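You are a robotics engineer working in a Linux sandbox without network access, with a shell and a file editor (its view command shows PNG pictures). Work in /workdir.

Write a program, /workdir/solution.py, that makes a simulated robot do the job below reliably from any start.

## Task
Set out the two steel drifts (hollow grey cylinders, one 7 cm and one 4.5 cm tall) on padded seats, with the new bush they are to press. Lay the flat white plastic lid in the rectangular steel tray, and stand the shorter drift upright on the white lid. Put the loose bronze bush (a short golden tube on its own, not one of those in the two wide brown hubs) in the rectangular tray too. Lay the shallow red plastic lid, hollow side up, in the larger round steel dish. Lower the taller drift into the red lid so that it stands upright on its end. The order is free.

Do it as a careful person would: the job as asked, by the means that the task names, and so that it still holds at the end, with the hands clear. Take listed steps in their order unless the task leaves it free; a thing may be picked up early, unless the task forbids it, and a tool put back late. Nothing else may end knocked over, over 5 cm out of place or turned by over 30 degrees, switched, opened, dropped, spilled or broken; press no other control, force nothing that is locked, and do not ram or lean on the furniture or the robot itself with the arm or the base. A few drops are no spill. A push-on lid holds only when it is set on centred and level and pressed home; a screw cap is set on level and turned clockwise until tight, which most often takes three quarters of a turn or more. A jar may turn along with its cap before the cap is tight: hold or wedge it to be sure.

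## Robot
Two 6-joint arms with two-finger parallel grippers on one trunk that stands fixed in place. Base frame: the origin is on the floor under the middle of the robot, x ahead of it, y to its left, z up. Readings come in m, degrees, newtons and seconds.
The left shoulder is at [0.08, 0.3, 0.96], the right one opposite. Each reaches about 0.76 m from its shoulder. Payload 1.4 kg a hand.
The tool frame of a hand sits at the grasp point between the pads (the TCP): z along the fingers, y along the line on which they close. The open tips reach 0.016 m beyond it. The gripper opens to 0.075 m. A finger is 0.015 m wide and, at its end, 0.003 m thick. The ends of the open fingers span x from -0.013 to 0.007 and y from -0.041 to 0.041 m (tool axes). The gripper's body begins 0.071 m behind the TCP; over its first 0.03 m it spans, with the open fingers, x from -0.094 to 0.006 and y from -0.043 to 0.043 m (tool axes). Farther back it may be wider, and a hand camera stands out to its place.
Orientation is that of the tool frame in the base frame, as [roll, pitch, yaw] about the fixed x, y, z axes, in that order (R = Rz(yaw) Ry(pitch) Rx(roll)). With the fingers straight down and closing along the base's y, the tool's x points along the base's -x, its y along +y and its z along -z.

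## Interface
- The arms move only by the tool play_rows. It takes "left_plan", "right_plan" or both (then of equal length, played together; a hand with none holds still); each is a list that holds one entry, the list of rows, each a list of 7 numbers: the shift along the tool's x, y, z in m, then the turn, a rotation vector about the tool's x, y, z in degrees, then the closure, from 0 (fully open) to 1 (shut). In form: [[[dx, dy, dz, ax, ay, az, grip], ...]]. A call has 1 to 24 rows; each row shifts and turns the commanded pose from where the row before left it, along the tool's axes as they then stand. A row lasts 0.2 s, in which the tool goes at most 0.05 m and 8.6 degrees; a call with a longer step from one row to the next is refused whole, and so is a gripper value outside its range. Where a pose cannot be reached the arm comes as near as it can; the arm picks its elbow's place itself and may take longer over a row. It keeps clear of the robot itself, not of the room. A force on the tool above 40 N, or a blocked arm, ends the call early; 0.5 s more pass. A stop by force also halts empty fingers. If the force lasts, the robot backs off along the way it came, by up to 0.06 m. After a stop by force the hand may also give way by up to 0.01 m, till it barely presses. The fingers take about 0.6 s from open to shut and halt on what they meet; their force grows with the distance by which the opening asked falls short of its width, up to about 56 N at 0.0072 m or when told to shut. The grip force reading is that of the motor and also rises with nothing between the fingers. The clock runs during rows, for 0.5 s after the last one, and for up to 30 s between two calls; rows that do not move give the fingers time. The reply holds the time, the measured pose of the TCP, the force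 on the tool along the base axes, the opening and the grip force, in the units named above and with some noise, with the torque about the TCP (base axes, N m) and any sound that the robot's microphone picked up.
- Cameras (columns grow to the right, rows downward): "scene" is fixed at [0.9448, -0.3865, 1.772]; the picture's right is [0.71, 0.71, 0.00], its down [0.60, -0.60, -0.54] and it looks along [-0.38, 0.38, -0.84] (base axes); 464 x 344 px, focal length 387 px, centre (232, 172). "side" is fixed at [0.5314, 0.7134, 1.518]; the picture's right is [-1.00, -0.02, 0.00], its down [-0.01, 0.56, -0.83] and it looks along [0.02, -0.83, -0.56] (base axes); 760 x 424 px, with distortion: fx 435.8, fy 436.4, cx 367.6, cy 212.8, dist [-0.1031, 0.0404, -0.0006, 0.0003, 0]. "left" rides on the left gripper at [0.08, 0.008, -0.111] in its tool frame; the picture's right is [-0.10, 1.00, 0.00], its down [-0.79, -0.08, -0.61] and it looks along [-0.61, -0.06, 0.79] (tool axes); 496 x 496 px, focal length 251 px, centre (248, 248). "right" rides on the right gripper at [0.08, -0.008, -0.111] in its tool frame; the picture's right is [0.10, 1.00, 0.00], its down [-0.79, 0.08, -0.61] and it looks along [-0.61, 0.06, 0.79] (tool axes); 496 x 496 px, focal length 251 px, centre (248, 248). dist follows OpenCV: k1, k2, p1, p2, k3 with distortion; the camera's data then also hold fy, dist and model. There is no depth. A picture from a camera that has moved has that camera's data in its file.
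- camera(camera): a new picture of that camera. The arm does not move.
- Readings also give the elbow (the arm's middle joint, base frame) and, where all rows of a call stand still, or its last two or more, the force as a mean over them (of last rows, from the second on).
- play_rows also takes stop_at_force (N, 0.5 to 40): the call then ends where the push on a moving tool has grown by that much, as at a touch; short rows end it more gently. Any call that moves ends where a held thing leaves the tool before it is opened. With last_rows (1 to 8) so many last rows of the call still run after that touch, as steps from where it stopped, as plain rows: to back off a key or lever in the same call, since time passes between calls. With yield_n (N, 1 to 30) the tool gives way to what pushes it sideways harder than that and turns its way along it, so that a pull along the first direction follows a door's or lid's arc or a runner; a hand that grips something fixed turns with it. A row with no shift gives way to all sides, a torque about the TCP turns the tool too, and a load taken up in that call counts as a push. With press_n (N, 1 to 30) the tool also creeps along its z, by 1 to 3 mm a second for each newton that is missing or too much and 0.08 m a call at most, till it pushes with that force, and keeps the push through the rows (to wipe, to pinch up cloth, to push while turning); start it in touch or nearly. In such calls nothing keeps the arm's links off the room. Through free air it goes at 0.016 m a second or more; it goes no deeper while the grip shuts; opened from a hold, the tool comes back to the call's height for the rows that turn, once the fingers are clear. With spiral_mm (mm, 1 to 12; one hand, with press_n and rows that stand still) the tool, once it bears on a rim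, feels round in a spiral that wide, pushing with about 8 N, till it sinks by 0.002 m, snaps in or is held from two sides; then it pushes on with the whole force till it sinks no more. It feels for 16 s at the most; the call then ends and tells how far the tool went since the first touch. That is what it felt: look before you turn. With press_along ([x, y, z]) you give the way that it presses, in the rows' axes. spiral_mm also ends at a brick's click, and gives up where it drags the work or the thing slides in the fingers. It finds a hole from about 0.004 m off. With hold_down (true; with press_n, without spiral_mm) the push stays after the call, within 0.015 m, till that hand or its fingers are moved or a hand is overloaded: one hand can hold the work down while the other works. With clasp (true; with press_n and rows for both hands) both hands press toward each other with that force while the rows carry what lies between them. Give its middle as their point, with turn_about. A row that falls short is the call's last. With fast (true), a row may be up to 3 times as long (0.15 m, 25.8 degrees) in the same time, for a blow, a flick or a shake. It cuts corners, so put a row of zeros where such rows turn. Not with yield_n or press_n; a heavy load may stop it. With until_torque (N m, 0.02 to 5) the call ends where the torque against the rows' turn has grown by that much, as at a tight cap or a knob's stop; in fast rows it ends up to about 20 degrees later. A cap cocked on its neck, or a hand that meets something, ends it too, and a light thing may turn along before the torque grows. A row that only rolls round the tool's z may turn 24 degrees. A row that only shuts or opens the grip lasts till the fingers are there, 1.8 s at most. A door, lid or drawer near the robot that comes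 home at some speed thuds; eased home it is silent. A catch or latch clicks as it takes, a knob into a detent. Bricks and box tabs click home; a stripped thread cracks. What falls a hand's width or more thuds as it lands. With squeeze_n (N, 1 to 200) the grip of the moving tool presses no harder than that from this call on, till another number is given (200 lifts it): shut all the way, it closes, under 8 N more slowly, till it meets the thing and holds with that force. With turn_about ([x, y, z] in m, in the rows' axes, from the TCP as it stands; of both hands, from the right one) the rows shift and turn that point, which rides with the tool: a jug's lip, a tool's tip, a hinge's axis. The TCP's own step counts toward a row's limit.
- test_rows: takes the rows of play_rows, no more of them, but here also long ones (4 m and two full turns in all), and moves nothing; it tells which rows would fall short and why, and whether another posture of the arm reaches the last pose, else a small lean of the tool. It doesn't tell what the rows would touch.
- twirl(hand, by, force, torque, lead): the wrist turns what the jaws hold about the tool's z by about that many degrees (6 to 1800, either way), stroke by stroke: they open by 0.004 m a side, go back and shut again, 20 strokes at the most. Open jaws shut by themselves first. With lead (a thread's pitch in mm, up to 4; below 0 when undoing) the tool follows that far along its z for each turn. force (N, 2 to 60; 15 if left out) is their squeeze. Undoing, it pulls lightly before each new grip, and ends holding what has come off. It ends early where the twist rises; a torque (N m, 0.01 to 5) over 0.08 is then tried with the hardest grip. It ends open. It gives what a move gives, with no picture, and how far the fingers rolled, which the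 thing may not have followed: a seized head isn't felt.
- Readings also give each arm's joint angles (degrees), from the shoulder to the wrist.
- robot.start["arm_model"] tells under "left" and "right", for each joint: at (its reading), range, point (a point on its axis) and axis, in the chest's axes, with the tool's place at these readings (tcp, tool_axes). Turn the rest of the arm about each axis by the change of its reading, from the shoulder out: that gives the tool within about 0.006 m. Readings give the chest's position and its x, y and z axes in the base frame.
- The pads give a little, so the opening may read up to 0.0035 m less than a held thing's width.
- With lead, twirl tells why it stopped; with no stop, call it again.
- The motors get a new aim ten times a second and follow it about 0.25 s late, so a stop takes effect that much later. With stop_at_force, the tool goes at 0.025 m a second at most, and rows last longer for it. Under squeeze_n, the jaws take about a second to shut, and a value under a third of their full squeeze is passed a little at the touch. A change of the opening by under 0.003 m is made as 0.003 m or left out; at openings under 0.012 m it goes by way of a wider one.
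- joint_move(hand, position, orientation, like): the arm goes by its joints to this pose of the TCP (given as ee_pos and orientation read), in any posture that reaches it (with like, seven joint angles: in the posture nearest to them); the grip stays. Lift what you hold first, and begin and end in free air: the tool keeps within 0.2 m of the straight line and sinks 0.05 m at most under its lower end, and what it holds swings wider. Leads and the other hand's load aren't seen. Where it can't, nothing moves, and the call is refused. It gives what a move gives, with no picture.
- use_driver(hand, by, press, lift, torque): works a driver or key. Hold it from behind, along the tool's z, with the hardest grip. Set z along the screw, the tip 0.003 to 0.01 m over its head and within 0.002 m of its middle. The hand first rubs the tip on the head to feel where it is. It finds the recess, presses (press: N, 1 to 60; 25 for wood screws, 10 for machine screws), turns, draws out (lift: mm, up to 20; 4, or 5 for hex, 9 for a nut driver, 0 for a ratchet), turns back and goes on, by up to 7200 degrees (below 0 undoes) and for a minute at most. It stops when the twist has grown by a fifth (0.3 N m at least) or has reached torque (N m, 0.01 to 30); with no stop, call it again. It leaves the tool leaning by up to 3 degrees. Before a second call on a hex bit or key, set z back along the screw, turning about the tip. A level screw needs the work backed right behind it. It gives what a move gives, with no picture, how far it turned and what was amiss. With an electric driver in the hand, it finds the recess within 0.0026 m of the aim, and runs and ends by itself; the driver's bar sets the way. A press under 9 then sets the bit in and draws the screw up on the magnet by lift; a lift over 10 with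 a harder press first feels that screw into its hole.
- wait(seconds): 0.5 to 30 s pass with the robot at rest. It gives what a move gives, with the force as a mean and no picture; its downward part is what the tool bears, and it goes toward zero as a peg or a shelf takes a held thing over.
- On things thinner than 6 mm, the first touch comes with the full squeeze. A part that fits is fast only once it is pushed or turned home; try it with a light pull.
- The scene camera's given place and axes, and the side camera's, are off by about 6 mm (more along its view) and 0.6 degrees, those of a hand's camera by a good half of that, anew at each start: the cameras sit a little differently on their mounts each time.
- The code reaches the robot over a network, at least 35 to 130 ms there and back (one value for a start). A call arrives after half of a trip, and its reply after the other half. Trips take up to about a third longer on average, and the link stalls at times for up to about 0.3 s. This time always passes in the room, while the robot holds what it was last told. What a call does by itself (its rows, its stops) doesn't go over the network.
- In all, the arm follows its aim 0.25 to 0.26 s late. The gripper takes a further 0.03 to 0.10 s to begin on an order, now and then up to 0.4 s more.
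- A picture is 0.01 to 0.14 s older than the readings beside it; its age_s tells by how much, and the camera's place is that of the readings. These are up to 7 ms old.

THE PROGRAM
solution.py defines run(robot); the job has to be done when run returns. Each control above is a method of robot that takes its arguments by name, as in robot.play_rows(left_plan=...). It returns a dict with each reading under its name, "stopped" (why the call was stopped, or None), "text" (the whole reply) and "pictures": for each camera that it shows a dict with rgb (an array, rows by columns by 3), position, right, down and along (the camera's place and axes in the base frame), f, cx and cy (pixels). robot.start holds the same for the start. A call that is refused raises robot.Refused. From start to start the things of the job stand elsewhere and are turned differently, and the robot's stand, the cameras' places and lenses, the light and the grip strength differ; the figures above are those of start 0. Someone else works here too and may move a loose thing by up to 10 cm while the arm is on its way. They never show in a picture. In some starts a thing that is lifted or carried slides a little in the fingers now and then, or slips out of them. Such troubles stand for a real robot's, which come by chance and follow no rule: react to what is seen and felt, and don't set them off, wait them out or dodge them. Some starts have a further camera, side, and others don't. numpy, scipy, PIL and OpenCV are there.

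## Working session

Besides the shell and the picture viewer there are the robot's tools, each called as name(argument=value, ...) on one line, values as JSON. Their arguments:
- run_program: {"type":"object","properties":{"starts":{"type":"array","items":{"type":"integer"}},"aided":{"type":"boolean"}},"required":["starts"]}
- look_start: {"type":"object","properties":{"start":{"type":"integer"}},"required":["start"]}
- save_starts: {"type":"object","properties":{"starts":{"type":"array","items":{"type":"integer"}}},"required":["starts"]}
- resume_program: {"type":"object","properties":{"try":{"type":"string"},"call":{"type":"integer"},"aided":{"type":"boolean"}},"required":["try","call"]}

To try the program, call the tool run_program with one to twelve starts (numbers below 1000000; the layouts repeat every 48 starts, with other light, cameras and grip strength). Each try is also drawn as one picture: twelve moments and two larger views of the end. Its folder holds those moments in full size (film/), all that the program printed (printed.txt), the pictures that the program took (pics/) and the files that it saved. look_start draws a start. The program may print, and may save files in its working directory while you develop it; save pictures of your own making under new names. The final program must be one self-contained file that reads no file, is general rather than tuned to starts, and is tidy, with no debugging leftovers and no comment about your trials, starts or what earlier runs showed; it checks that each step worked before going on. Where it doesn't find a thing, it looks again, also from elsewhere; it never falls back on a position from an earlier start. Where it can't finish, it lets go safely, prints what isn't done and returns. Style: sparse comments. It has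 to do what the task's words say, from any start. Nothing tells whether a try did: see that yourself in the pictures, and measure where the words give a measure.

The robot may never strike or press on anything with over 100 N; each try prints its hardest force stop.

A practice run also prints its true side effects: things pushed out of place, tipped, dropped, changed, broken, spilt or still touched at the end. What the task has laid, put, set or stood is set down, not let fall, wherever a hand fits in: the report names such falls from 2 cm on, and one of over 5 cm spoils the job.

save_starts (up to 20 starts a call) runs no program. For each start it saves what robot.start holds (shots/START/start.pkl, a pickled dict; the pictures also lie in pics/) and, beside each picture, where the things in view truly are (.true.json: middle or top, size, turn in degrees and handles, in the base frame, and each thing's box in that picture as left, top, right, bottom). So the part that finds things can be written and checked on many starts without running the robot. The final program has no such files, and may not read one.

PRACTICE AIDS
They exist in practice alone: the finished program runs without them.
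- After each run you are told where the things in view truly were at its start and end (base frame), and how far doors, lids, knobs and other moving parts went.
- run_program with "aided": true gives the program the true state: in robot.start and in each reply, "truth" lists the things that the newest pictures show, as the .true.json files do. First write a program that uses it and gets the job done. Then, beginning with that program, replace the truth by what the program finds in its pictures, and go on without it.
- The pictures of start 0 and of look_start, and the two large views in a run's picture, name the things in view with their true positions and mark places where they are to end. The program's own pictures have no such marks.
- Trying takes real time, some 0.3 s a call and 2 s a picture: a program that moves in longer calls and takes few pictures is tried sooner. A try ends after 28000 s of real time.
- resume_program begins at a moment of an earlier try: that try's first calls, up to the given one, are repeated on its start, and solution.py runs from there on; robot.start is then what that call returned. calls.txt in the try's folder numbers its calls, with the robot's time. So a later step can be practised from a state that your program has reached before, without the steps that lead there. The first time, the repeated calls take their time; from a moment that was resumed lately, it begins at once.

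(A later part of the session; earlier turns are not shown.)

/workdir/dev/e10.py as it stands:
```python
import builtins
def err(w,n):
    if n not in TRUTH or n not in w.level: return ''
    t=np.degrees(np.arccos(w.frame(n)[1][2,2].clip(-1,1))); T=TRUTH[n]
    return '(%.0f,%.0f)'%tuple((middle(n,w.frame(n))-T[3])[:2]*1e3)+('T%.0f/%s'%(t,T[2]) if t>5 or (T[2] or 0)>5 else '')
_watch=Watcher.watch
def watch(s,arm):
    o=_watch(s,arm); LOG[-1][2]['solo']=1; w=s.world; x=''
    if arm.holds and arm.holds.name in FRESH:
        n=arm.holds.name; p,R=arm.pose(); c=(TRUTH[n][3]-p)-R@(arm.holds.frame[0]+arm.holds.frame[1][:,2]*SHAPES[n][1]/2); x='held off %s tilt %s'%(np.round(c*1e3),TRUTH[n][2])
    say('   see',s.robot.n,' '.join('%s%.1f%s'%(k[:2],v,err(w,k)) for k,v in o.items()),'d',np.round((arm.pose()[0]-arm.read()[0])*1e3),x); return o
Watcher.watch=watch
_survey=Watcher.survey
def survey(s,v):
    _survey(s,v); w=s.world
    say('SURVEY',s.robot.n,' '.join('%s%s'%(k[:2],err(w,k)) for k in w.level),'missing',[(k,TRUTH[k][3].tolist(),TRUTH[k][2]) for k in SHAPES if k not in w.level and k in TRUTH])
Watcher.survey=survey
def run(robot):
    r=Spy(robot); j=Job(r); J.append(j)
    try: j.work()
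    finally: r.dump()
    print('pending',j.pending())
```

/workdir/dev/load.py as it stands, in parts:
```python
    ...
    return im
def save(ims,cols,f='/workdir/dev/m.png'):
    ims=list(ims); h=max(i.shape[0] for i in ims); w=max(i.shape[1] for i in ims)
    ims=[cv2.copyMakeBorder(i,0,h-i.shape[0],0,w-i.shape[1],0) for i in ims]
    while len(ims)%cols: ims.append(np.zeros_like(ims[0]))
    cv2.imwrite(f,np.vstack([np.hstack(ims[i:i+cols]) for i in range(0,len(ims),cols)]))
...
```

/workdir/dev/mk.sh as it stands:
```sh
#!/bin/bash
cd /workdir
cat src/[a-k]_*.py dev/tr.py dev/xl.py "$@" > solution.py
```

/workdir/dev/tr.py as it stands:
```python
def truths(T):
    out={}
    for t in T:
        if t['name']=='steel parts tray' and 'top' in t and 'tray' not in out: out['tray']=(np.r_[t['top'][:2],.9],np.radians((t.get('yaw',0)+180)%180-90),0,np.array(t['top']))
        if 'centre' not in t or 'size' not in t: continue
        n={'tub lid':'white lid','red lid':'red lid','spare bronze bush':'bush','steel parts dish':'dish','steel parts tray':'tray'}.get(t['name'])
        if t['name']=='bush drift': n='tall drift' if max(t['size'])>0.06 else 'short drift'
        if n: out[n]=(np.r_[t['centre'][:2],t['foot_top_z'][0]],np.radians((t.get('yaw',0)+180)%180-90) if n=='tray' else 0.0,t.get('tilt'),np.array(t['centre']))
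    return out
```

run_program(starts=[330,331,332,333,334,335,336,337,338,339,340,341])

```text
start 330: the program ran to its end; ended at 327 s after 218 calls; force stops 0; side effects: none; picture: runs/042_start330/film.png
truly, at the start (base frame, m): tub lid middle [0.533, -0.263, 0.902], turned 102.0 degrees; steel parts tray top [0.68, -0.13, 0.902], turned -90.0 degrees; bush drift middle [0.513, 0.1, 0.922], turned 58.0 degrees; spare bronze bush middle [0.54, -0.13, 0.91], turned -90.0 degrees; red lid middle [0.682, 0.261, 0.906], turned -112.0 degrees; dish top [0.68, 0.09, 0.914], turned -90.0 degrees; bush drift middle [0.566, 0.038, 0.935], turned -113.0 degrees; red lid top [0.682, 0.261, 0.904], turned -112.0 degrees; hex key middle [0.654, -0.484, 0.902], turned -175.0 degrees; steel parts tray middle [0.68, -0.13, 0.928], turned -90.0 degrees; steel parts dish middle [0.68, 0.09, 0.921], turned -90.0 degrees; ring pliers middle [0.794, -0.478, 0.906], turned -90.0 degrees; funnel middle [0.83, 0.19, 0.962], turned -90.0 degrees
truly, at the end (base frame, m): tub lid middle [0.7, -0.101, 0.906], turned 137.0 degrees; steel parts tray top [0.68, -0.13, 0.902], turned -90.0 degrees; bush drift middle [0.698, -0.104, 0.931], turned 34.0 degrees; spare bronze bush middle [0.671, -0.161, 0.914], turned -104.0 degrees; red lid middle [0.686, 0.087, 0.92], turned -128.0 degrees; dish top [0.68, 0.09, 0.914], turned -90.0 degrees; bush drift middle [0.688, 0.087, 0.953], turned -104.0 degrees; red lid top [0.686, 0.087, 0.918], turned -128.0 degrees; hex key middle [0.654, -0.484, 0.902], turned -175.0 degrees; steel parts tray middle [0.68, -0.13, 0.928], turned -90.0 degrees; steel parts dish middle [0.68, 0.09, 0.921], turned -90.0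 degrees
truly, parts that move: pliers handle turns from 0 (shut) to 24 (open) degrees: -0 at the start, -0 to -0 on the way, -0 at the end; test key slides from 0 (shut) to 2 (open) mm: -0 at the start, -0 to -0 on the way, -0 at the end; tester on key slides from 0 (shut) to 2 (open) mm: -0 at the start, -0 to -0 on the way, -0 at the end; bath heat key slides from 0 (shut) to 2 (open) mm: -0 at the start, -0 to -0 on the way, -0 at the end; bath start key slides from 0 (shut) to 2 (open) mm: -0 at the start, -0 to -0 on the way, -0 at the end

start 331: the program ran to its end; ended at 302 s after 202 calls; force stops 0; side effects: none; picture: runs/042_start331/film.png
truly, at the start (base frame, m): tub lid middle [0.535, -0.219, 0.902], turned -95.0 degrees; steel parts tray top [0.68, -0.13, 0.902], turned -90.0 degrees; bush drift middle [0.572, -0.084, 0.922], turned -178.0 degrees; spare bronze bush middle [0.54, -0.13, 0.91], turned -90.0 degrees; red lid middle [0.534, 0.186, 0.906], turned -25.0 degrees; dish top [0.68, 0.09, 0.914], turned -90.0 degrees; bush drift middle [0.536, 0.054, 0.935], turned 79.0 degrees; red lid top [0.534, 0.186, 0.904], turned -25.0 degrees; hex key middle [0.654, -0.484, 0.902], turned -175.0 degrees; steel parts tray middle [0.68, -0.13, 0.928], turned -90.0 degrees; steel parts dish middle [0.68, 0.09, 0.921], turned -90.0 degrees; ring pliers middle [0.794, -0.478, 0.906], turned -90.0 degrees; pliers handle middle [0.781, -0.526, 0.906], turned to -0.0 degrees (shut 0.0, open 24.0); funnel middle [0.83, 0.19, 0.962], turned -90.0 degrees
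truly, at the end (base frame, m): tub lid middle [0.7, -0.106, 0.906], turned -76.0 degrees; steel parts tray top [0.68, -0.13, 0.902], turned -90.0 degrees; bush drift middle [0.706, -0.103, 0.931], turned -167.0 degrees; spare bronze bush middle [0.675, -0.176, 0.914], turned -113.0 degrees; red lid middle [0.679, 0.089, 0.92], turned -35.0 degrees; dish top [0.68, 0.09, 0.914], turned -90.0 degrees; bush drift middle [0.682, 0.089, 0.953], turned 87.0 degrees; red lid top [0.679, 0.089, 0.918], turned -35.0 degrees; hex key middle [0.654, -0.484, 0.902], turned -175.0 degrees; steel parts tray middle [0.68, -0.13, 0.928], turned -90.0 degrees; steel parts dish middle [0.68, 0.09, 0.921], turned -90.0 degrees
truly, parts that move: pliers handle turns from 0 (shut) to 24 (open) degrees: -0 at the start, -0 to -0 on the way, -0 at the end; test key slides from 0 (shut) to 2 (open) mm: -0 at the start, -0 to -0 on the way, -0 at the end; tester on key slides from 0 (shut) to 2 (open) mm: -0 at the start, -0 to -0 on the way, -0 at the end

start 332: the program ran to its end; ended at 307 s after 209 calls; force stops 0; side effects: none; picture: runs/042_start332/film.png
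truly, at the start (base frame, m): tub lid middle [0.538, -0.263, 0.902], turned -4.0 degrees; steel parts tray top [0.68, -0.13, 0.902], turned -90.0 degrees; bush drift middle [0.5, -0.015, 0.922], turned 2.0 degrees; spare bronze bush middle [0.54, -0.13, 0.91], turned -90.0 degrees; red lid middle [0.643, 0.243, 0.906], turned 136.0 degrees; dish top [0.676, 0.098, 0.914], turned -177.0 degrees; bush drift middle [0.564, -0.028, 0.935], turned 89.0 degrees; red lid top [0.643, 0.243, 0.904], turned 136.0 degrees; hex key middle [0.654, -0.484, 0.902], turned -175.0 degrees; steel parts tray middle [0.68, -0.13, 0.928], turned -90.0 degrees; steel parts dish middle [0.676, 0.098, 0.921], turned -177.0 degrees; ring pliers middle [0.794, -0.478, 0.906], turned -90.0 degrees; pliers handle middle [0.781, -0.526, 0.906], turned to -0.0 degrees (shut 0.0, open 24.0); funnel middle [0.83, 0.19, 0.962], turned -90.0 degrees
truly, at the end (base frame, m): tub lid middle [0.701, -0.106, 0.906], turned -16.0 degrees; steel parts tray top [0.68, -0.13, 0.902], turned -90.0 degrees; bush drift middle [0.705, -0.103, 0.931], turned -13.0 degrees; spare bronze bush middle [0.688, -0.176, 0.914], turned -118.0 degrees; red lid middle [0.677, 0.097, 0.92], turned 130.0 degrees; dish top [0.676, 0.098, 0.914], turned -177.0 degrees; bush drift middle [0.68, 0.1, 0.953], turned 104.0 degrees; red lid top [0.677, 0.097, 0.918], turned 130.0 degrees; steel parts tray middle [0.68, -0.13, 0.928], turned -90.0 degrees; hex key middle [0.654, -0.484, 0.902], turned -175.0 degrees; steel parts dish middle [0.676, 0.098, 0.921], turned -177.0 degrees
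truly, parts that move: pliers handle turns from 0 (shut) to 24 (open) degrees: -0 at the start, -0 to -0 on the way, -0 at the end; test key slides from 0 (shut) to 2 (open) mm: -0 at the start, -0 to -0 on the way, -0 at the end; tester on key slides from 0 (shut) to 2 (open) mm: -0 at the start, -0 to -0 on the way, -0 at the end; bath heat key slides from 0 (shut) to 2 (open) mm: -0 at the start, -0 to -0 on the way, -0 at the end

start 333: the program ran to its end; ended at 391 s after 241 calls; force stops 0; side effects: none; picture: runs/042_start333/film.png
truly, at the start (base frame, m): tub lid middle [0.581, -0.239, 0.902], turned -56.0 degrees; steel parts tray top [0.73, -0.08, 0.902], turned -90.0 degrees; bush drift middle [0.598, 0.004, 0.922], turned -169.0 degrees; spare bronze bush middle [0.59, -0.08, 0.91], turned -90.0 degrees; red lid middle [0.591, 0.245, 0.906], turned -36.0 degrees; dish top [0.73, 0.14, 0.914], turned -90.0 degrees; bush drift middle [0.592, 0.083, 0.935], turned -92.0 degrees; red lid top [0.591, 0.245, 0.904], turned -36.0 degrees; hex key middle [0.704, -0.434, 0.902], turned -175.0 degrees; steel parts dish middle [0.73, 0.14, 0.921], turned -90.0 degrees; steel parts tray middle [0.73, -0.08, 0.928], turned -90.0 degrees; ring pliers middle [0.844, -0.428, 0.906], turned -90.0 degrees
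truly, at the end (base frame, m): tub lid middle [0.745, -0.051, 0.906], turned -47.0 degrees; steel parts tray top [0.73, -0.08, 0.902], turned -90.0 degrees; bush drift middle [0.743, -0.058, 0.931], turned -169.0 degrees; spare bronze bush middle [0.732, -0.111, 0.914], turned -86.0 degrees; red lid middle [0.73, 0.138, 0.92], turned -41.0 degrees; dish top [0.73, 0.14, 0.914], turned -90.0 degrees; bush drift middle [0.726, 0.141, 0.953], turned -86.0 degrees; red lid top [0.73, 0.138, 0.918], turned -41.0 degrees; hex key middle [0.704, -0.434, 0.902], turned -175.0 degrees; steel parts dish middle [0.73, 0.14, 0.921], turned -90.0 degrees; steel parts tray middle [0.73, -0.08, 0.928], turned -90.0 degrees
truly, parts that move: pliers handle turns from 0 (shut) to 24 (open) degrees: -0 at the start, -0 to -0 on the way, -0 at the end; test key slides from 0 (shut) to 2 (open) mm: -0 at the start, -0 to -0 on the way, -0 at the end; tester on key slides from 0 (shut) to 2 (open) mm: -0 at the start, -0 to -0 on the way, -0 at the end; bath heat key slides from 0 (shut) to 2 (open) mm: -0 at the start, -0 to -0 on the way, -0 at the end
Setback: the right hand was stopped (stopped in row 6 (right hand): the held thing left the tool; the commanded pose is now the measured one).

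start 334: the program ran to its end; ended at 353 s after 232 calls; force stops 0; side effects: none; picture: runs/042_start334/film.png
truly, at the start (base frame, m): tub lid middle [0.526, -0.119, 0.902], turned -170.0 degrees; steel parts tray top [0.68, -0.03, 0.902], turned -90.0 degrees; bush drift middle [0.507, 0.055, 0.922], turned 34.0 degrees; spare bronze bush middle [0.54, -0.03, 0.91], turned -90.0 degrees; red lid middle [0.519, 0.21, 0.906], turned -157.0 degrees; dish top [0.662, 0.207, 0.914], turned -83.0 degrees; bush drift middle [0.534, 0.125, 0.935], turned -167.0 degrees; red lid top [0.519, 0.21, 0.904], turned -157.0 degrees; hex key middle [0.654, -0.384, 0.902], turned -175.0 degrees; steel parts dish middle [0.662, 0.207, 0.921], turned -83.0 degrees; ring pliers middle [0.794, -0.378, 0.906], turned -90.0 degrees; steel parts tray middle [0.68, -0.03, 0.928], turned -90.0 degrees; pliers handle middle [0.781, -0.426, 0.906], turned to -0.0 degrees (shut 0.0, open 24.0); funnel middle [0.83, 0.29, 0.962], turned -90.0 degrees
truly, at the end (base frame, m): tub lid middle [0.702, -0.008, 0.906], turned -166.0 degrees; steel parts tray top [0.68, -0.03, 0.902], turned -90.0 degrees; bush drift middle [0.693, -0.016, 0.931], turned 36.0 degrees; spare bronze bush middle [0.675, -0.07, 0.914], turned -123.0 degrees; red lid middle [0.667, 0.204, 0.92], turned -158.0 degrees; dish top [0.662, 0.207, 0.914], turned -83.0 degrees; bush drift middle [0.67, 0.204, 0.953], turned -156.0 degrees; red lid top [0.667, 0.204, 0.918], turned -158.0 degrees; hex key middle [0.654, -0.384, 0.902], turned -175.0 degrees; steel parts dish middle [0.662, 0.207, 0.921], turned -83.0 degrees; ring pliers middle [0.794, -0.378, 0.906], turned -90.0 degrees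; steel parts tray middle [0.68, -0.03, 0.928], turned -90.0 degrees
truly, parts that move: pliers handle turns from 0 (shut) to 24 (open) degrees: -0 at the start, -0 to -0 on the way, -0 at the end; test key slides from 0 (shut) to 2 (open) mm: -0 at the start, -0 to -0 on the way, -0 at the end; tester on key slides from 0 (shut) to 2 (open) mm: -0 at the start, -0 to -0 on the way, -0 at the end
Setback: the white lid is not where it was.

start 335: the program ran to its end; ended at 326 s after 211 calls; force stops 0; side effects: none; picture: runs/042_start335/film.png
truly, at the start (base frame, m): tub lid middle [0.528, -0.274, 0.902], turned 6.0 degrees; steel parts tray top [0.68, -0.13, 0.902], turned -90.0 degrees; bush drift middle [0.508, -0.055, 0.922], turned -143.0 degrees; spare bronze bush middle [0.54, -0.13, 0.91], turned -90.0 degrees; red lid middle [0.66, 0.289, 0.906], turned -86.0 degrees; dish top [0.68, 0.09, 0.914], turned -90.0 degrees; bush drift middle [0.517, 0.085, 0.935], turned 135.0 degrees; red lid top [0.66, 0.289, 0.904], turned -86.0 degrees; steel parts dish middle [0.68, 0.09, 0.921], turned -90.0 degrees; ring pliers middle [0.794, -0.478, 0.906], turned -90.0 degrees; clutch drum middle [0.671, -0.809, 0.94], turned -90.0 degrees; pliers handle middle [0.781, -0.526, 0.906], turned to -0.0 degrees (shut 0.0, open 24.0); funnel middle [0.83, 0.19, 0.962], turned -90.0 degrees
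truly, at the end (base frame, m): tub lid middle [0.698, -0.097, 0.906], turned -1.0 degrees; steel parts tray top [0.68, -0.13, 0.902], turned -90.0 degrees; bush drift middle [0.7, -0.095, 0.931], turned -153.0 degrees; spare bronze bush middle [0.67, -0.164, 0.914], turned -105.0 degrees; red lid middle [0.681, 0.087, 0.92], turned -104.0 degrees; dish top [0.68, 0.09, 0.914], turned -90.0 degrees; bush drift middle [0.687, 0.087, 0.953], turned 142.0 degrees; red lid top [0.681, 0.087, 0.918], turned -104.0 degrees; steel parts dish middle [0.68, 0.09, 0.921], turned -90.0 degrees
truly, parts that move: pliers handle turns from 0 (shut) to 24 (open) degrees: -0 at the start, -0 to -0 on the way, -0 at the end; test key slides from 0 (shut) to 2 (open) mm: -0 at the start, -0 to -0 on the way, -0 at the end; tester on key slides from 0 (shut) to 2 (open) mm: -0 at the start, -0 to -0 on the way, -0 at the end; bath heat key slides from 0 (shut) to 2 (open) mm: -0 at the start, -0 to -0 on the way, -0 at the end; bath start key slides from 0 (shut) to 2 (open) mm: -0 at the start, -0 to -0 on the way, -0 at the end

start 336: the program ran to its end; ended at 311 s after 210 calls; force stops 0; side effects: none; picture: runs/042_start336/film.png
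truly, at the start (base frame, m): tub lid middle [0.582, -0.313, 0.902], turned -95.0 degrees; steel parts tray top [0.73, -0.18, 0.902], turned -90.0 degrees; bush drift middle [0.591, -0.034, 0.922], turned 74.0 degrees; spare bronze bush middle [0.59, -0.18, 0.91], turned -90.0 degrees; red lid middle [0.687, 0.234, 0.906], turned 77.0 degrees; dish top [0.73, 0.04, 0.914], turned -90.0 degrees; bush drift middle [0.558, 0.115, 0.935], turned 132.0 degrees; red lid top [0.687, 0.234, 0.904], turned 77.0 degrees; steel parts tray middle [0.73, -0.18, 0.928], turned -90.0 degrees; hex key middle [0.704, -0.534, 0.902], turned -175.0 degrees; steel parts dish middle [0.73, 0.04, 0.921], turned -90.0 degrees
truly, at the end (base frame, m): tub lid middle [0.751, -0.151, 0.906], turned -101.0 degrees; steel parts tray top [0.73, -0.18, 0.902], turned -90.0 degrees; bush drift middle [0.737, -0.152, 0.931], turned 60.0 degrees; spare bronze bush middle [0.734, -0.213, 0.914], turned -106.0 degrees; red lid middle [0.725, 0.046, 0.92], turned 75.0 degrees; dish top [0.73, 0.04, 0.914], turned -90.0 degrees; bush drift middle [0.725, 0.046, 0.953], turned 137.0 degrees; red lid top [0.725, 0.046, 0.918], turned 75.0 degrees; steel parts tray middle [0.73, -0.18, 0.928], turned -90.0 degrees; hex key middle [0.704, -0.534, 0.902], turned -175.0 degrees
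truly, parts that move: pliers handle turns from 0 (shut) to 24 (open) degrees: -0 at the start, -0 to -0 on the way, -0 at the end; test key slides from 0 (shut) to 2 (open) mm: -0 at the start, -0 to -0 on the way, -0 at the end; tester on key slides from 0 (shut) to 2 (open) mm: -0 at the start, -0 to -0 on the way, -0 at the end; bath heat key slides from 0 (shut) to 2 (open) mm: -0 at the start, -0 to -0 on the way, -0 at the end; bath start key slides from 0 (shut) to 2 (open) mm: -0 at the start, -0 to -0 on the way, -0 at the end

start 337: the program ran to its end; ended at 391 s after 257 calls; force stops 0; side effects: none; picture: runs/042_start337/film.png
truly, at the start (base frame, m): tub lid middle [0.58, -0.302, 0.902], turned 170.0 degrees; steel parts tray top [0.73, -0.18, 0.902], turned -90.0 degrees; bush drift middle [0.6, -0.111, 0.922], turned -19.0 degrees; spare bronze bush middle [0.59, -0.18, 0.91], turned -90.0 degrees; red lid middle [0.608, 0.229, 0.906], turned 56.0 degrees; dish top [0.711, 0.033, 0.914], turned -96.0 degrees; bush drift middle [0.585, 0.013, 0.935], turned 68.0 degrees; red lid top [0.608, 0.229, 0.904], turned 56.0 degrees; steel parts tray middle [0.73, -0.18, 0.928], turned -90.0 degrees; hex key middle [0.704, -0.534, 0.902], turned -175.0 degrees; steel parts dish middle [0.711, 0.033, 0.921], turned -96.0 degrees
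truly, at the end (base frame, m): tub lid middle [0.751, -0.144, 0.906], turned 171.0 degrees; steel parts tray top [0.73, -0.18, 0.902], turned -90.0 degrees; bush drift middle [0.741, -0.14, 0.931], turned -26.0 degrees; spare bronze bush middle [0.729, -0.211, 0.914], turned -167.0 degrees; red lid middle [0.704, 0.034, 0.92], turned 42.0 degrees; dish top [0.711, 0.033, 0.914], turned -96.0 degrees; bush drift middle [0.703, 0.036, 0.953], turned 81.0 degrees; red lid top [0.704, 0.034, 0.918], turned 42.0 degrees; steel parts tray middle [0.73, -0.18, 0.928], turned -90.0 degrees; hex key middle [0.704, -0.534, 0.902], turned -175.0 degrees
truly, parts that move: pliers handle turns from 0 (shut) to 24 (open) degrees: -0 at the start, -0 to -0 on the way, -0 at the end; test key slides from 0 (shut) to 2 (open) mm: -0 at the start, -0 to -0 on the way, -0 at the end; tester on key slides from 0 (shut) to 2 (open) mm: -0 at the start, -0 to -0 on the way, -0 at the end; bath heat key slides from 0 (shut) to 2 (open) mm: -0 at the start, -0 to -0 on the way, -0 at the end
Setback: the right hand was stopped (stopped in row 4 (right hand): the held thing left the tool; the commanded pose is now the measured one).

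start 338: the program ran to its end; ended at 298 s after 203 calls; force stops 0; side effects: none; picture: runs/042_start338/film.png
truly, at the start (base frame, m): tub lid middle [0.532, -0.215, 0.902], turned 169.0 degrees; steel parts tray top [0.68, -0.13, 0.902], turned -90.0 degrees; bush drift middle [0.539, 0.015, 0.922], turned -141.0 degrees; spare bronze bush middle [0.54, -0.13, 0.91], turned -90.0 degrees; red lid middle [0.527, 0.284, 0.906], turned 6.0 degrees; dish top [0.68, 0.09, 0.914], turned -90.0 degrees; bush drift middle [0.533, 0.076, 0.935], turned 164.0 degrees; red lid top [0.527, 0.284, 0.904], turned 6.0 degrees; hex key middle [0.654, -0.484, 0.902], turned -175.0 degrees; steel parts tray middle [0.68, -0.13, 0.928], turned -90.0 degrees; steel parts dish middle [0.68, 0.09, 0.921], turned -90.0 degrees; ring pliers middle [0.794, -0.478, 0.906], turned -90.0 degrees; pliers handle middle [0.781, -0.526, 0.906], turned to -0.0 degrees (shut 0.0, open 24.0); funnel middle [0.83, 0.19, 0.962], turned -90.0 degrees
truly, at the end (base frame, m): tub lid middle [0.699, -0.111, 0.906], turned -173.0 degrees; steel parts tray top [0.68, -0.13, 0.902], turned -90.0 degrees; bush drift middle [0.7, -0.106, 0.931], turned -175.0 degrees; spare bronze bush middle [0.679, -0.176, 0.914], turned -119.0 degrees; red lid middle [0.676, 0.09, 0.92], turned -3.0 degrees; dish top [0.68, 0.09, 0.914], turned -90.0 degrees; bush drift middle [0.68, 0.092, 0.953], turned 174.0 degrees; red lid top [0.676, 0.09, 0.918], turned -3.0 degrees; steel parts tray middle [0.68, -0.13, 0.928], turned -90.0 degrees; hex key middle [0.654, -0.484, 0.902], turned -175.0 degrees; steel parts dish middle [0.68, 0.09, 0.921], turned -90.0 degrees
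truly, parts that move: pliers handle turns from 0 (shut) to 24 (open) degrees: -0 at the start, -0 to -0 on the way, -0 at the end; test key slides from 0 (shut) to 2 (open) mm: -0 at the start, -0 to -0 on the way, -0 at the end; tester on key slides from 0 (shut) to 2 (open) mm: -0 at the start, -0 to -0 on the way, -0 at the end

start 339: the program ran to its end; ended at 311 s after 209 calls; force stops 0; side effects: none; picture: runs/042_start339/film.png
truly, at the start (base frame, m): tub lid middle [0.537, -0.245, 0.902], turned -81.0 degrees; steel parts tray top [0.68, -0.13, 0.902], turned -90.0 degrees; bush drift middle [0.514, -0.03, 0.922], turned 125.0 degrees; spare bronze bush middle [0.54, -0.13, 0.91], turned -90.0 degrees; red lid middle [0.614, 0.304, 0.906], turned 119.0 degrees; dish top [0.68, 0.09, 0.914], turned -90.0 degrees; bush drift middle [0.515, 0.098, 0.935], turned -80.0 degrees; red lid top [0.614, 0.304, 0.904], turned 119.0 degrees; hex key middle [0.654, -0.484, 0.902], turned -175.0 degrees; steel parts tray middle [0.68, -0.13, 0.928], turned -90.0 degrees; steel parts dish middle [0.68, 0.09, 0.921], turned -90.0 degrees; ring pliers middle [0.794, -0.478, 0.906], turned -90.0 degrees; pliers handle middle [0.781, -0.526, 0.906], turned to -0.0 degrees (shut 0.0, open 24.0); funnel middle [0.83, 0.19, 0.962], turned -90.0 degrees
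truly, at the end (base frame, m): tub lid middle [0.699, -0.098, 0.906], turned -64.0 degrees; steel parts tray top [0.68, -0.13, 0.902], turned -90.0 degrees; bush drift middle [0.708, -0.09, 0.931], turned 112.0 degrees; spare bronze bush middle [0.672, -0.163, 0.914], turned -105.0 degrees; red lid middle [0.685, 0.087, 0.92], turned 91.0 degrees; dish top [0.68, 0.09, 0.914], turned -90.0 degrees; bush drift middle [0.69, 0.087, 0.953], turned -75.0 degrees; red lid top [0.685, 0.087, 0.918], turned 91.0 degrees; hex key middle [0.654, -0.484, 0.902], turned -175.0 degrees; steel parts tray middle [0.68, -0.13, 0.928], turned -90.0 degrees; steel parts dish middle [0.68, 0.09, 0.921], turned -90.0 degrees
truly, parts that move: pliers handle turns from 0 (shut) to 24 (open) degrees: -0 at the start, -0 to -0 on the way, -0 at the end; test key slides from 0 (shut) to 2 (open) mm: -0 at the start, -0 to -0 on the way, -0 at the end; tester on key slides from 0 (shut) to 2 (open) mm: -0 at the start, -0 to -0 on the way, -0 at the end; bath heat key slides from 0 (shut) to 2 (open) mm: -0 at the start, -0 to -0 on the way, -0 at the end; bath start key slides from 0 (shut) to 2 (open) mm: -0 at the start, -0 to -0 on the way, -0 at the end

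start 340: the program ran to its end; ended at 335 s after 222 calls; force stops 0; side effects: none; picture: runs/042_start340/film.png
truly, at the start (base frame, m): tub lid middle [0.536, -0.245, 0.902], turned -84.0 degrees; steel parts tray top [0.68, -0.13, 0.902], turned -90.0 degrees; bush drift middle [0.525, -0.01, 0.922], turned -170.0 degrees; spare bronze bush middle [0.54, -0.13, 0.91], turned -90.0 degrees; red lid middle [0.542, 0.197, 0.906], turned -140.0 degrees; dish top [0.68, 0.09, 0.914], turned -90.0 degrees; bush drift middle [0.561, 0.068, 0.935], turned -72.0 degrees; red lid top [0.542, 0.197, 0.904], turned -140.0 degrees; hex key middle [0.654, -0.484, 0.902], turned -175.0 degrees; steel parts tray middle [0.68, -0.13, 0.928], turned -90.0 degrees; steel parts dish middle [0.68, 0.09, 0.921], turned -90.0 degrees; ring pliers middle [0.794, -0.478, 0.906], turned -90.0 degrees; pliers handle middle [0.781, -0.526, 0.906], turned to -0.0 degrees (shut 0.0, open 24.0); funnel middle [0.83, 0.19, 0.962], turned -90.0 degrees
truly, at the end (base frame, m): tub lid middle [0.702, -0.095, 0.906], turned -76.0 degrees; steel parts tray top [0.68, -0.13, 0.902], turned -90.0 degrees; bush drift middle [0.708, -0.091, 0.931], turned -174.0 degrees; spare bronze bush middle [0.673, -0.163, 0.914], turned -104.0 degrees; red lid middle [0.684, 0.087, 0.92], turned -144.0 degrees; dish top [0.68, 0.09, 0.914], turned -90.0 degrees; bush drift middle [0.684, 0.088, 0.953], turned -65.0 degrees; red lid top [0.684, 0.087, 0.918], turned -144.0 degrees; hex key middle [0.654, -0.484, 0.902], turned -175.0 degrees; steel parts tray middle [0.68, -0.13, 0.928], turned -90.0 degrees; steel parts dish middle [0.68, 0.09, 0.921], turned -90.0 degrees
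truly, parts that move: pliers handle turns from 0 (shut) to 24 (open) degrees: -0 at the start, -0 to -0 on the way, -0 at the end; test key slides from 0 (shut) to 2 (open) mm: -0 at the start, -0 to -0 on the way, -0 at the end; tester on key slides from 0 (shut) to 2 (open) mm: -0 at the start, -0 to -0 on the way, -0 at the end
Setback: the short drift is not where it was.

start 341: the program ran to its end; ended at 658 s after 292 calls; force stops 0; side effects: drift tipped; drift on the floor; picture: runs/042_start341/film.png
truly, at the start (base frame, m): tub lid middle [0.534, -0.302, 0.902], turned 159.0 degrees; steel parts tray top [0.68, -0.18, 0.902], turned -90.0 degrees; bush drift middle [0.564, -0.098, 0.922], turned -140.0 degrees; spare bronze bush middle [0.54, -0.18, 0.91], turned -90.0 degrees; red lid middle [0.608, 0.233, 0.906], turned 43.0 degrees; dish top [0.68, 0.04, 0.914], turned -90.0 degrees; bush drift middle [0.562, 0.124, 0.935], turned 143.0 degrees; red lid top [0.608, 0.233, 0.904], turned 43.0 degrees; hex key middle [0.654, -0.534, 0.902], turned -175.0 degrees; steel parts dish middle [0.68, 0.04, 0.921], turned -90.0 degrees
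truly, at the end (base frame, m): tub lid middle [0.701, -0.142, 0.906], turned 137.0 degrees; steel parts tray top [0.68, -0.18, 0.902], turned -90.0 degrees; bush drift middle [0.708, -0.138, 0.931], turned -148.0 degrees; spare bronze bush middle [0.681, -0.212, 0.914], turned -104.0 degrees; red lid middle [0.679, 0.039, 0.92], turned 36.0 degrees; dish top [0.682, 0.039, 0.914], turned -89.0 degrees; red lid top [0.679, 0.039, 0.918], turned 36.0 degrees; hex key middle [0.654, -0.534, 0.902], turned -175.0 degrees; steel parts dish middle [0.682, 0.039, 0.921], turned -89.0 degrees
truly, parts that move: pliers handle turns from 0 (shut) to 24 (open) degrees: -0 at the start, -0 to -0 on the way, -0 at the end; tester on key slides from 0 (shut) to 2 (open) mm: -0 at the start, -0 to -0 on the way, -0 at the end; test key slides from 0 (shut) to 2 (open) mm: -0 at the start, -0 to -0 on the way, -0 at the end; bath heat key slides from 0 (shut) to 2 (open) mm: -0 at the start, -0 to -0 on the way, -0 at the end
Setback: the short drift is not where it was.
Setback: the short drift is not where it was.
Setback: the left hand was stopped (stopped in row 5 (left hand): the held thing left the tool; the commanded pose is now the measured one).
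Not done: the tall drift is not on its seat, the red lid.
```

View /workdir/runs/042_start341/film.png

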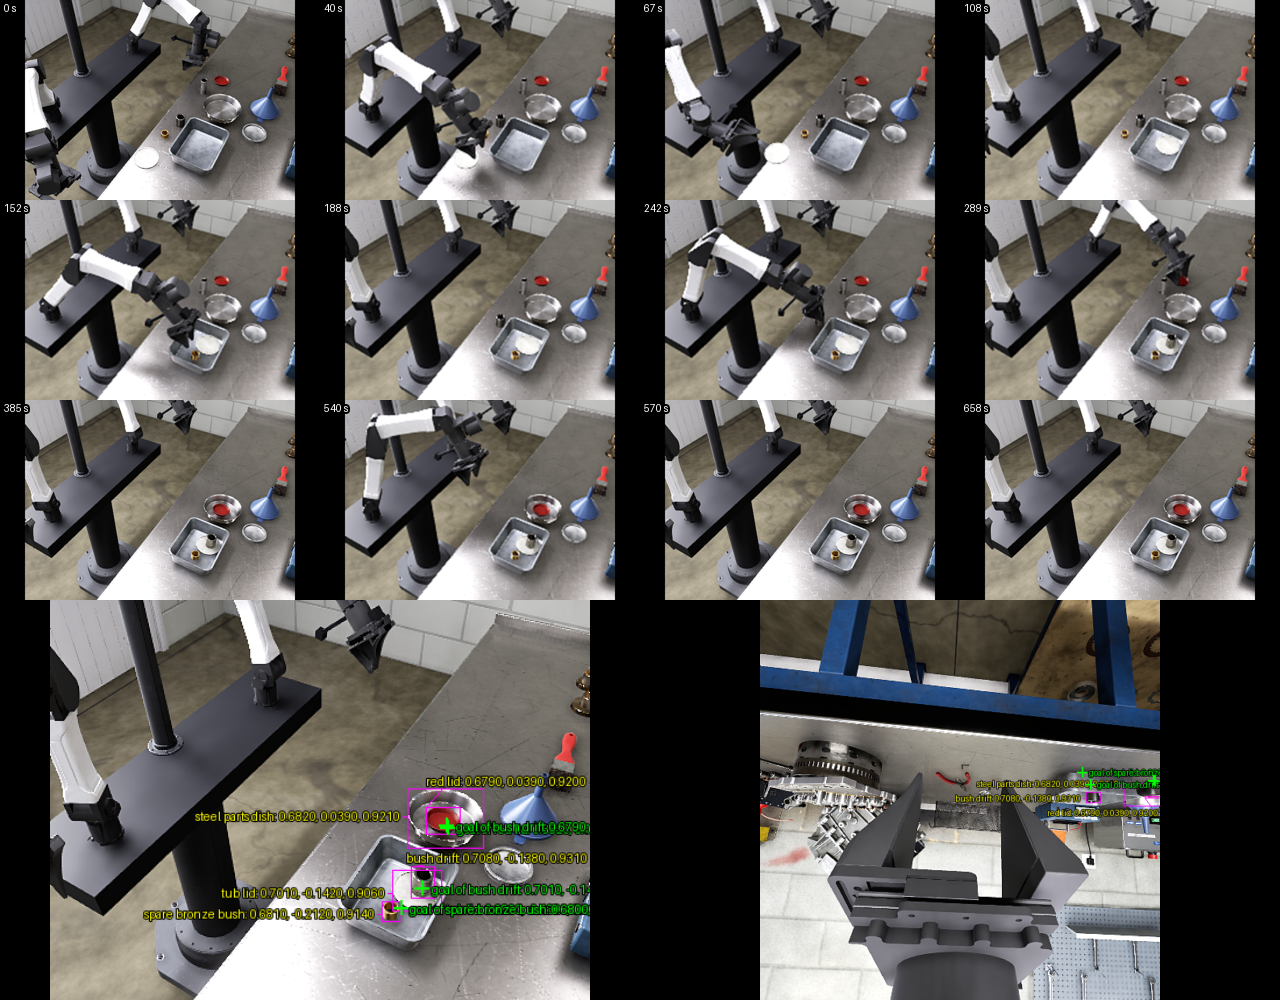

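```bash
cd /workdir; ls runs/042_start341/pics | tail -50 | tr '\n' ' '; sed -n '205,250p' runs/042_start341/calls.txt | tr '\n' ';'; cat /tmp/look.py
```

```text
270_side.json 270_side.png 273_right.json 273_right.png 275_right.json 275_right.png 279_left.json 279_left.png 281_left.json 281_left.png 284_scene.json 284_scene.png 285_side.json 285_side.png 288_right.json 288_right.png 290_right.json 290_right.png 294_left.json 294_left.png 296_left.json 296_left.png 298_scene.json 298_scene.png 299_side.json 299_side.png 303_right.json 303_right.png 306_right.json 306_right.png 310_left.json 310_left.png 312_left.json 312_left.png 315_scene.json 315_scene.png 316_side.json 316_side.png 319_left.json 319_left.png 321_left.json 321_left.png 324_right.json 324_right.png 326_right.json 326_right.png 329_scene.json 329_scene.png 330_side.json 330_side.png 205 333.3 s play_rows;206 336.3 s play_rows;207 336.4 s camera;208 338.0 s play_rows;209 339.6 s play_rows;210 340.7 s play_rows;211 340.8 s camera;212 342.8 s play_rows;213 343.9 s play_rows;214 344.9 s play_rows;215 345.7 s play_rows;216 346.9 s play_rows;217 348.8 s play_rows;218 350.2 s play_rows;219 351.6 s play_rows;220 351.8 s camera;221 354.2 s play_rows;222 355.1 s play_rows;223 356.1 s play_rows;224 359.8 s play_rows;225 359.9 s camera;226 363.2 s play_rows;227 363.3 s camera;228 367.6 s play_rows;229 371.7 s play_rows;230 371.9 s camera;231 376.6 s play_rows;232 376.7 s camera;233 382.2 s play_rows;234 384.7 s play_rows;235 384.8 s camera;236 384.9 s camera;237 420.2 s play_rows;238 420.3 s camera;239 425.4 s play_rows;240 425.5 s camera;241 431.0 s play_rows;242 434.5 s play_rows;243 439.1 s play_rows;244 439.3 s camera;245 441.6 s play_rows;246 441.8 s camera;247 446.1 s play_rows;248 446.2 s camera;249 446.4 s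 camera;250 480.0 s play_rows;# usage: look.py RUN call,call,... [k] : logged pictures w/ truth of drifts and tray
import sys,pickle,cv2,numpy as np,glob
np.set_printoptions(precision=3,suppress=True,linewidth=200)
d=glob.glob('runs/'+sys.argv[1]+'*')[0]; st,LOG,M=pickle.load(open(d+'/log.pkl','rb')); ims=[]
for n in map(int,sys.argv[2].split(',')):
    _,cam,r=min(LOG,key=lambda l:abs(l[0]-n)); im=r['pictures'][cam]['rgb'][:,:,::-1].copy(); im=cv2.resize(im,None,fx=496/im.shape[0],fy=496/im.shape[0]); cv2.putText(im,'%d %s'%(_,cam),(5,20),0,.6,(0,255,255),2); ims.append(im)
    print(_,cam,[(t['name'][-10:],t.get('centre'),t.get('yaw'),t.get('tilt')) for t in r.get('truth',[]) if t['name'] in ('bush drift','steel parts tray') and 'centre' in t])
c=int(sys.argv[3]) if len(sys.argv)>3 else 3
rows=[np.hstack(ims[i:i+c]) for i in range(0,len(ims),c)]; w=max(r.shape[1] for r in rows)
cv2.imwrite('dev/m.png',np.vstack([cv2.copyMakeBorder(r,0,0,0,w-r.shape[1],0) for r in rows]))
```

```bash
cd /workdir; ls runs/042_start341/pics | grep png | tail -48 | head -26 | tr '\n' ' '; cat > /tmp/pp.py <<'E'
import sys,glob,cv2,numpy as np
d=glob.glob('/workdir/runs/'+sys.argv[1]+'*')[0]; ims=[]
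for n in sys.argv[2].split(','):
    f=glob.glob(d+'/pics/%03d_*.png'%int(n))[0]; im=cv2.imread(f); im=cv2.resize(im,None,fx=496/im.shape[0],fy=496/im.shape[0]); cv2.putText(im,f.split('/')[-1],(5,20),0,.6,(0,255,255),2); ims.append(im)
c=int(sys.argv[3]) if len(sys.argv)>3 else 3
rows=[np.hstack(ims[i:i+c]) for i in range(0,len(ims),c)]; w=max(r.shape[1] for r in rows)
cv2.imwrite('/workdir/dev/m.png',np.vstack([cv2.copyMakeBorder(r,0,0,0,w-r.shape[1],0) for r in rows]))
E
```

```text
186_right.png 188_right.png 192_left.png 194_scene.png 195_side.png 198_left.png 202_left.png 213_left.png 215_left.png 219_left.png 227_left.png 229_left.png 233_right.png 235_scene.png 236_side.png 239_left.png 243_left.png 253_left.png 258_left.png 260_left.png 264_right.png 266_right.png 269_scene.png 270_side.png 273_right.png 275_right.png 
```

```bash
cd /workdir; python3 /tmp/pp.py 042_start341 243,253,258,260,264,266 3
```

```text
(no output)
```

View /workdir/dev/m.png

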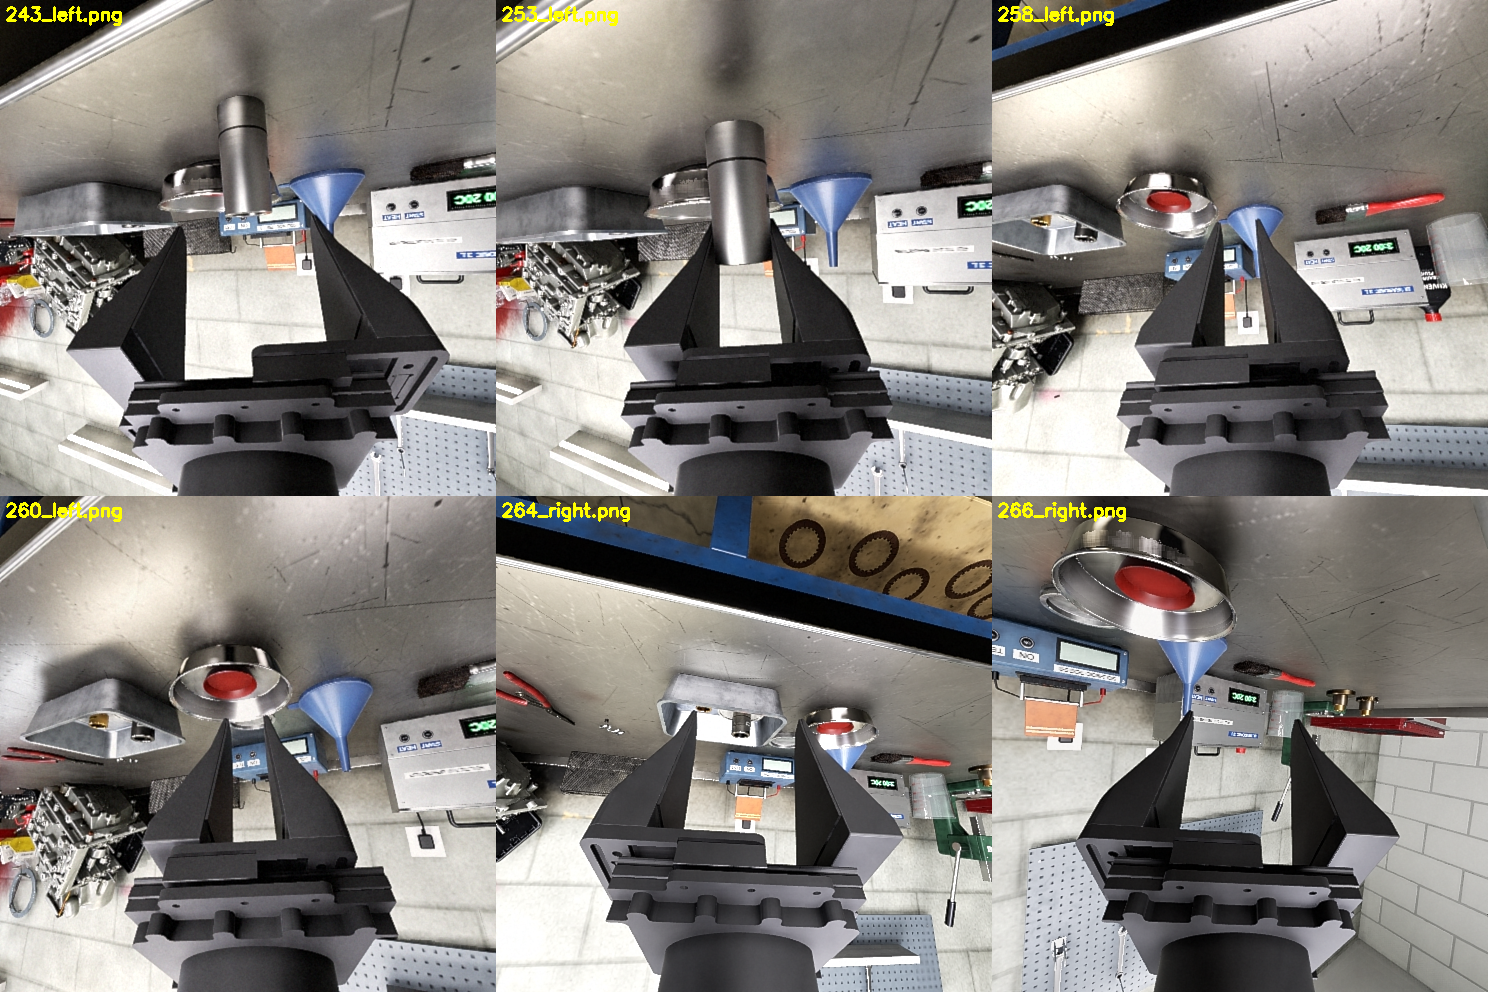

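```bash
cd /workdir; dev/mk.sh dev/e10.py
```

```text
(no output)
```

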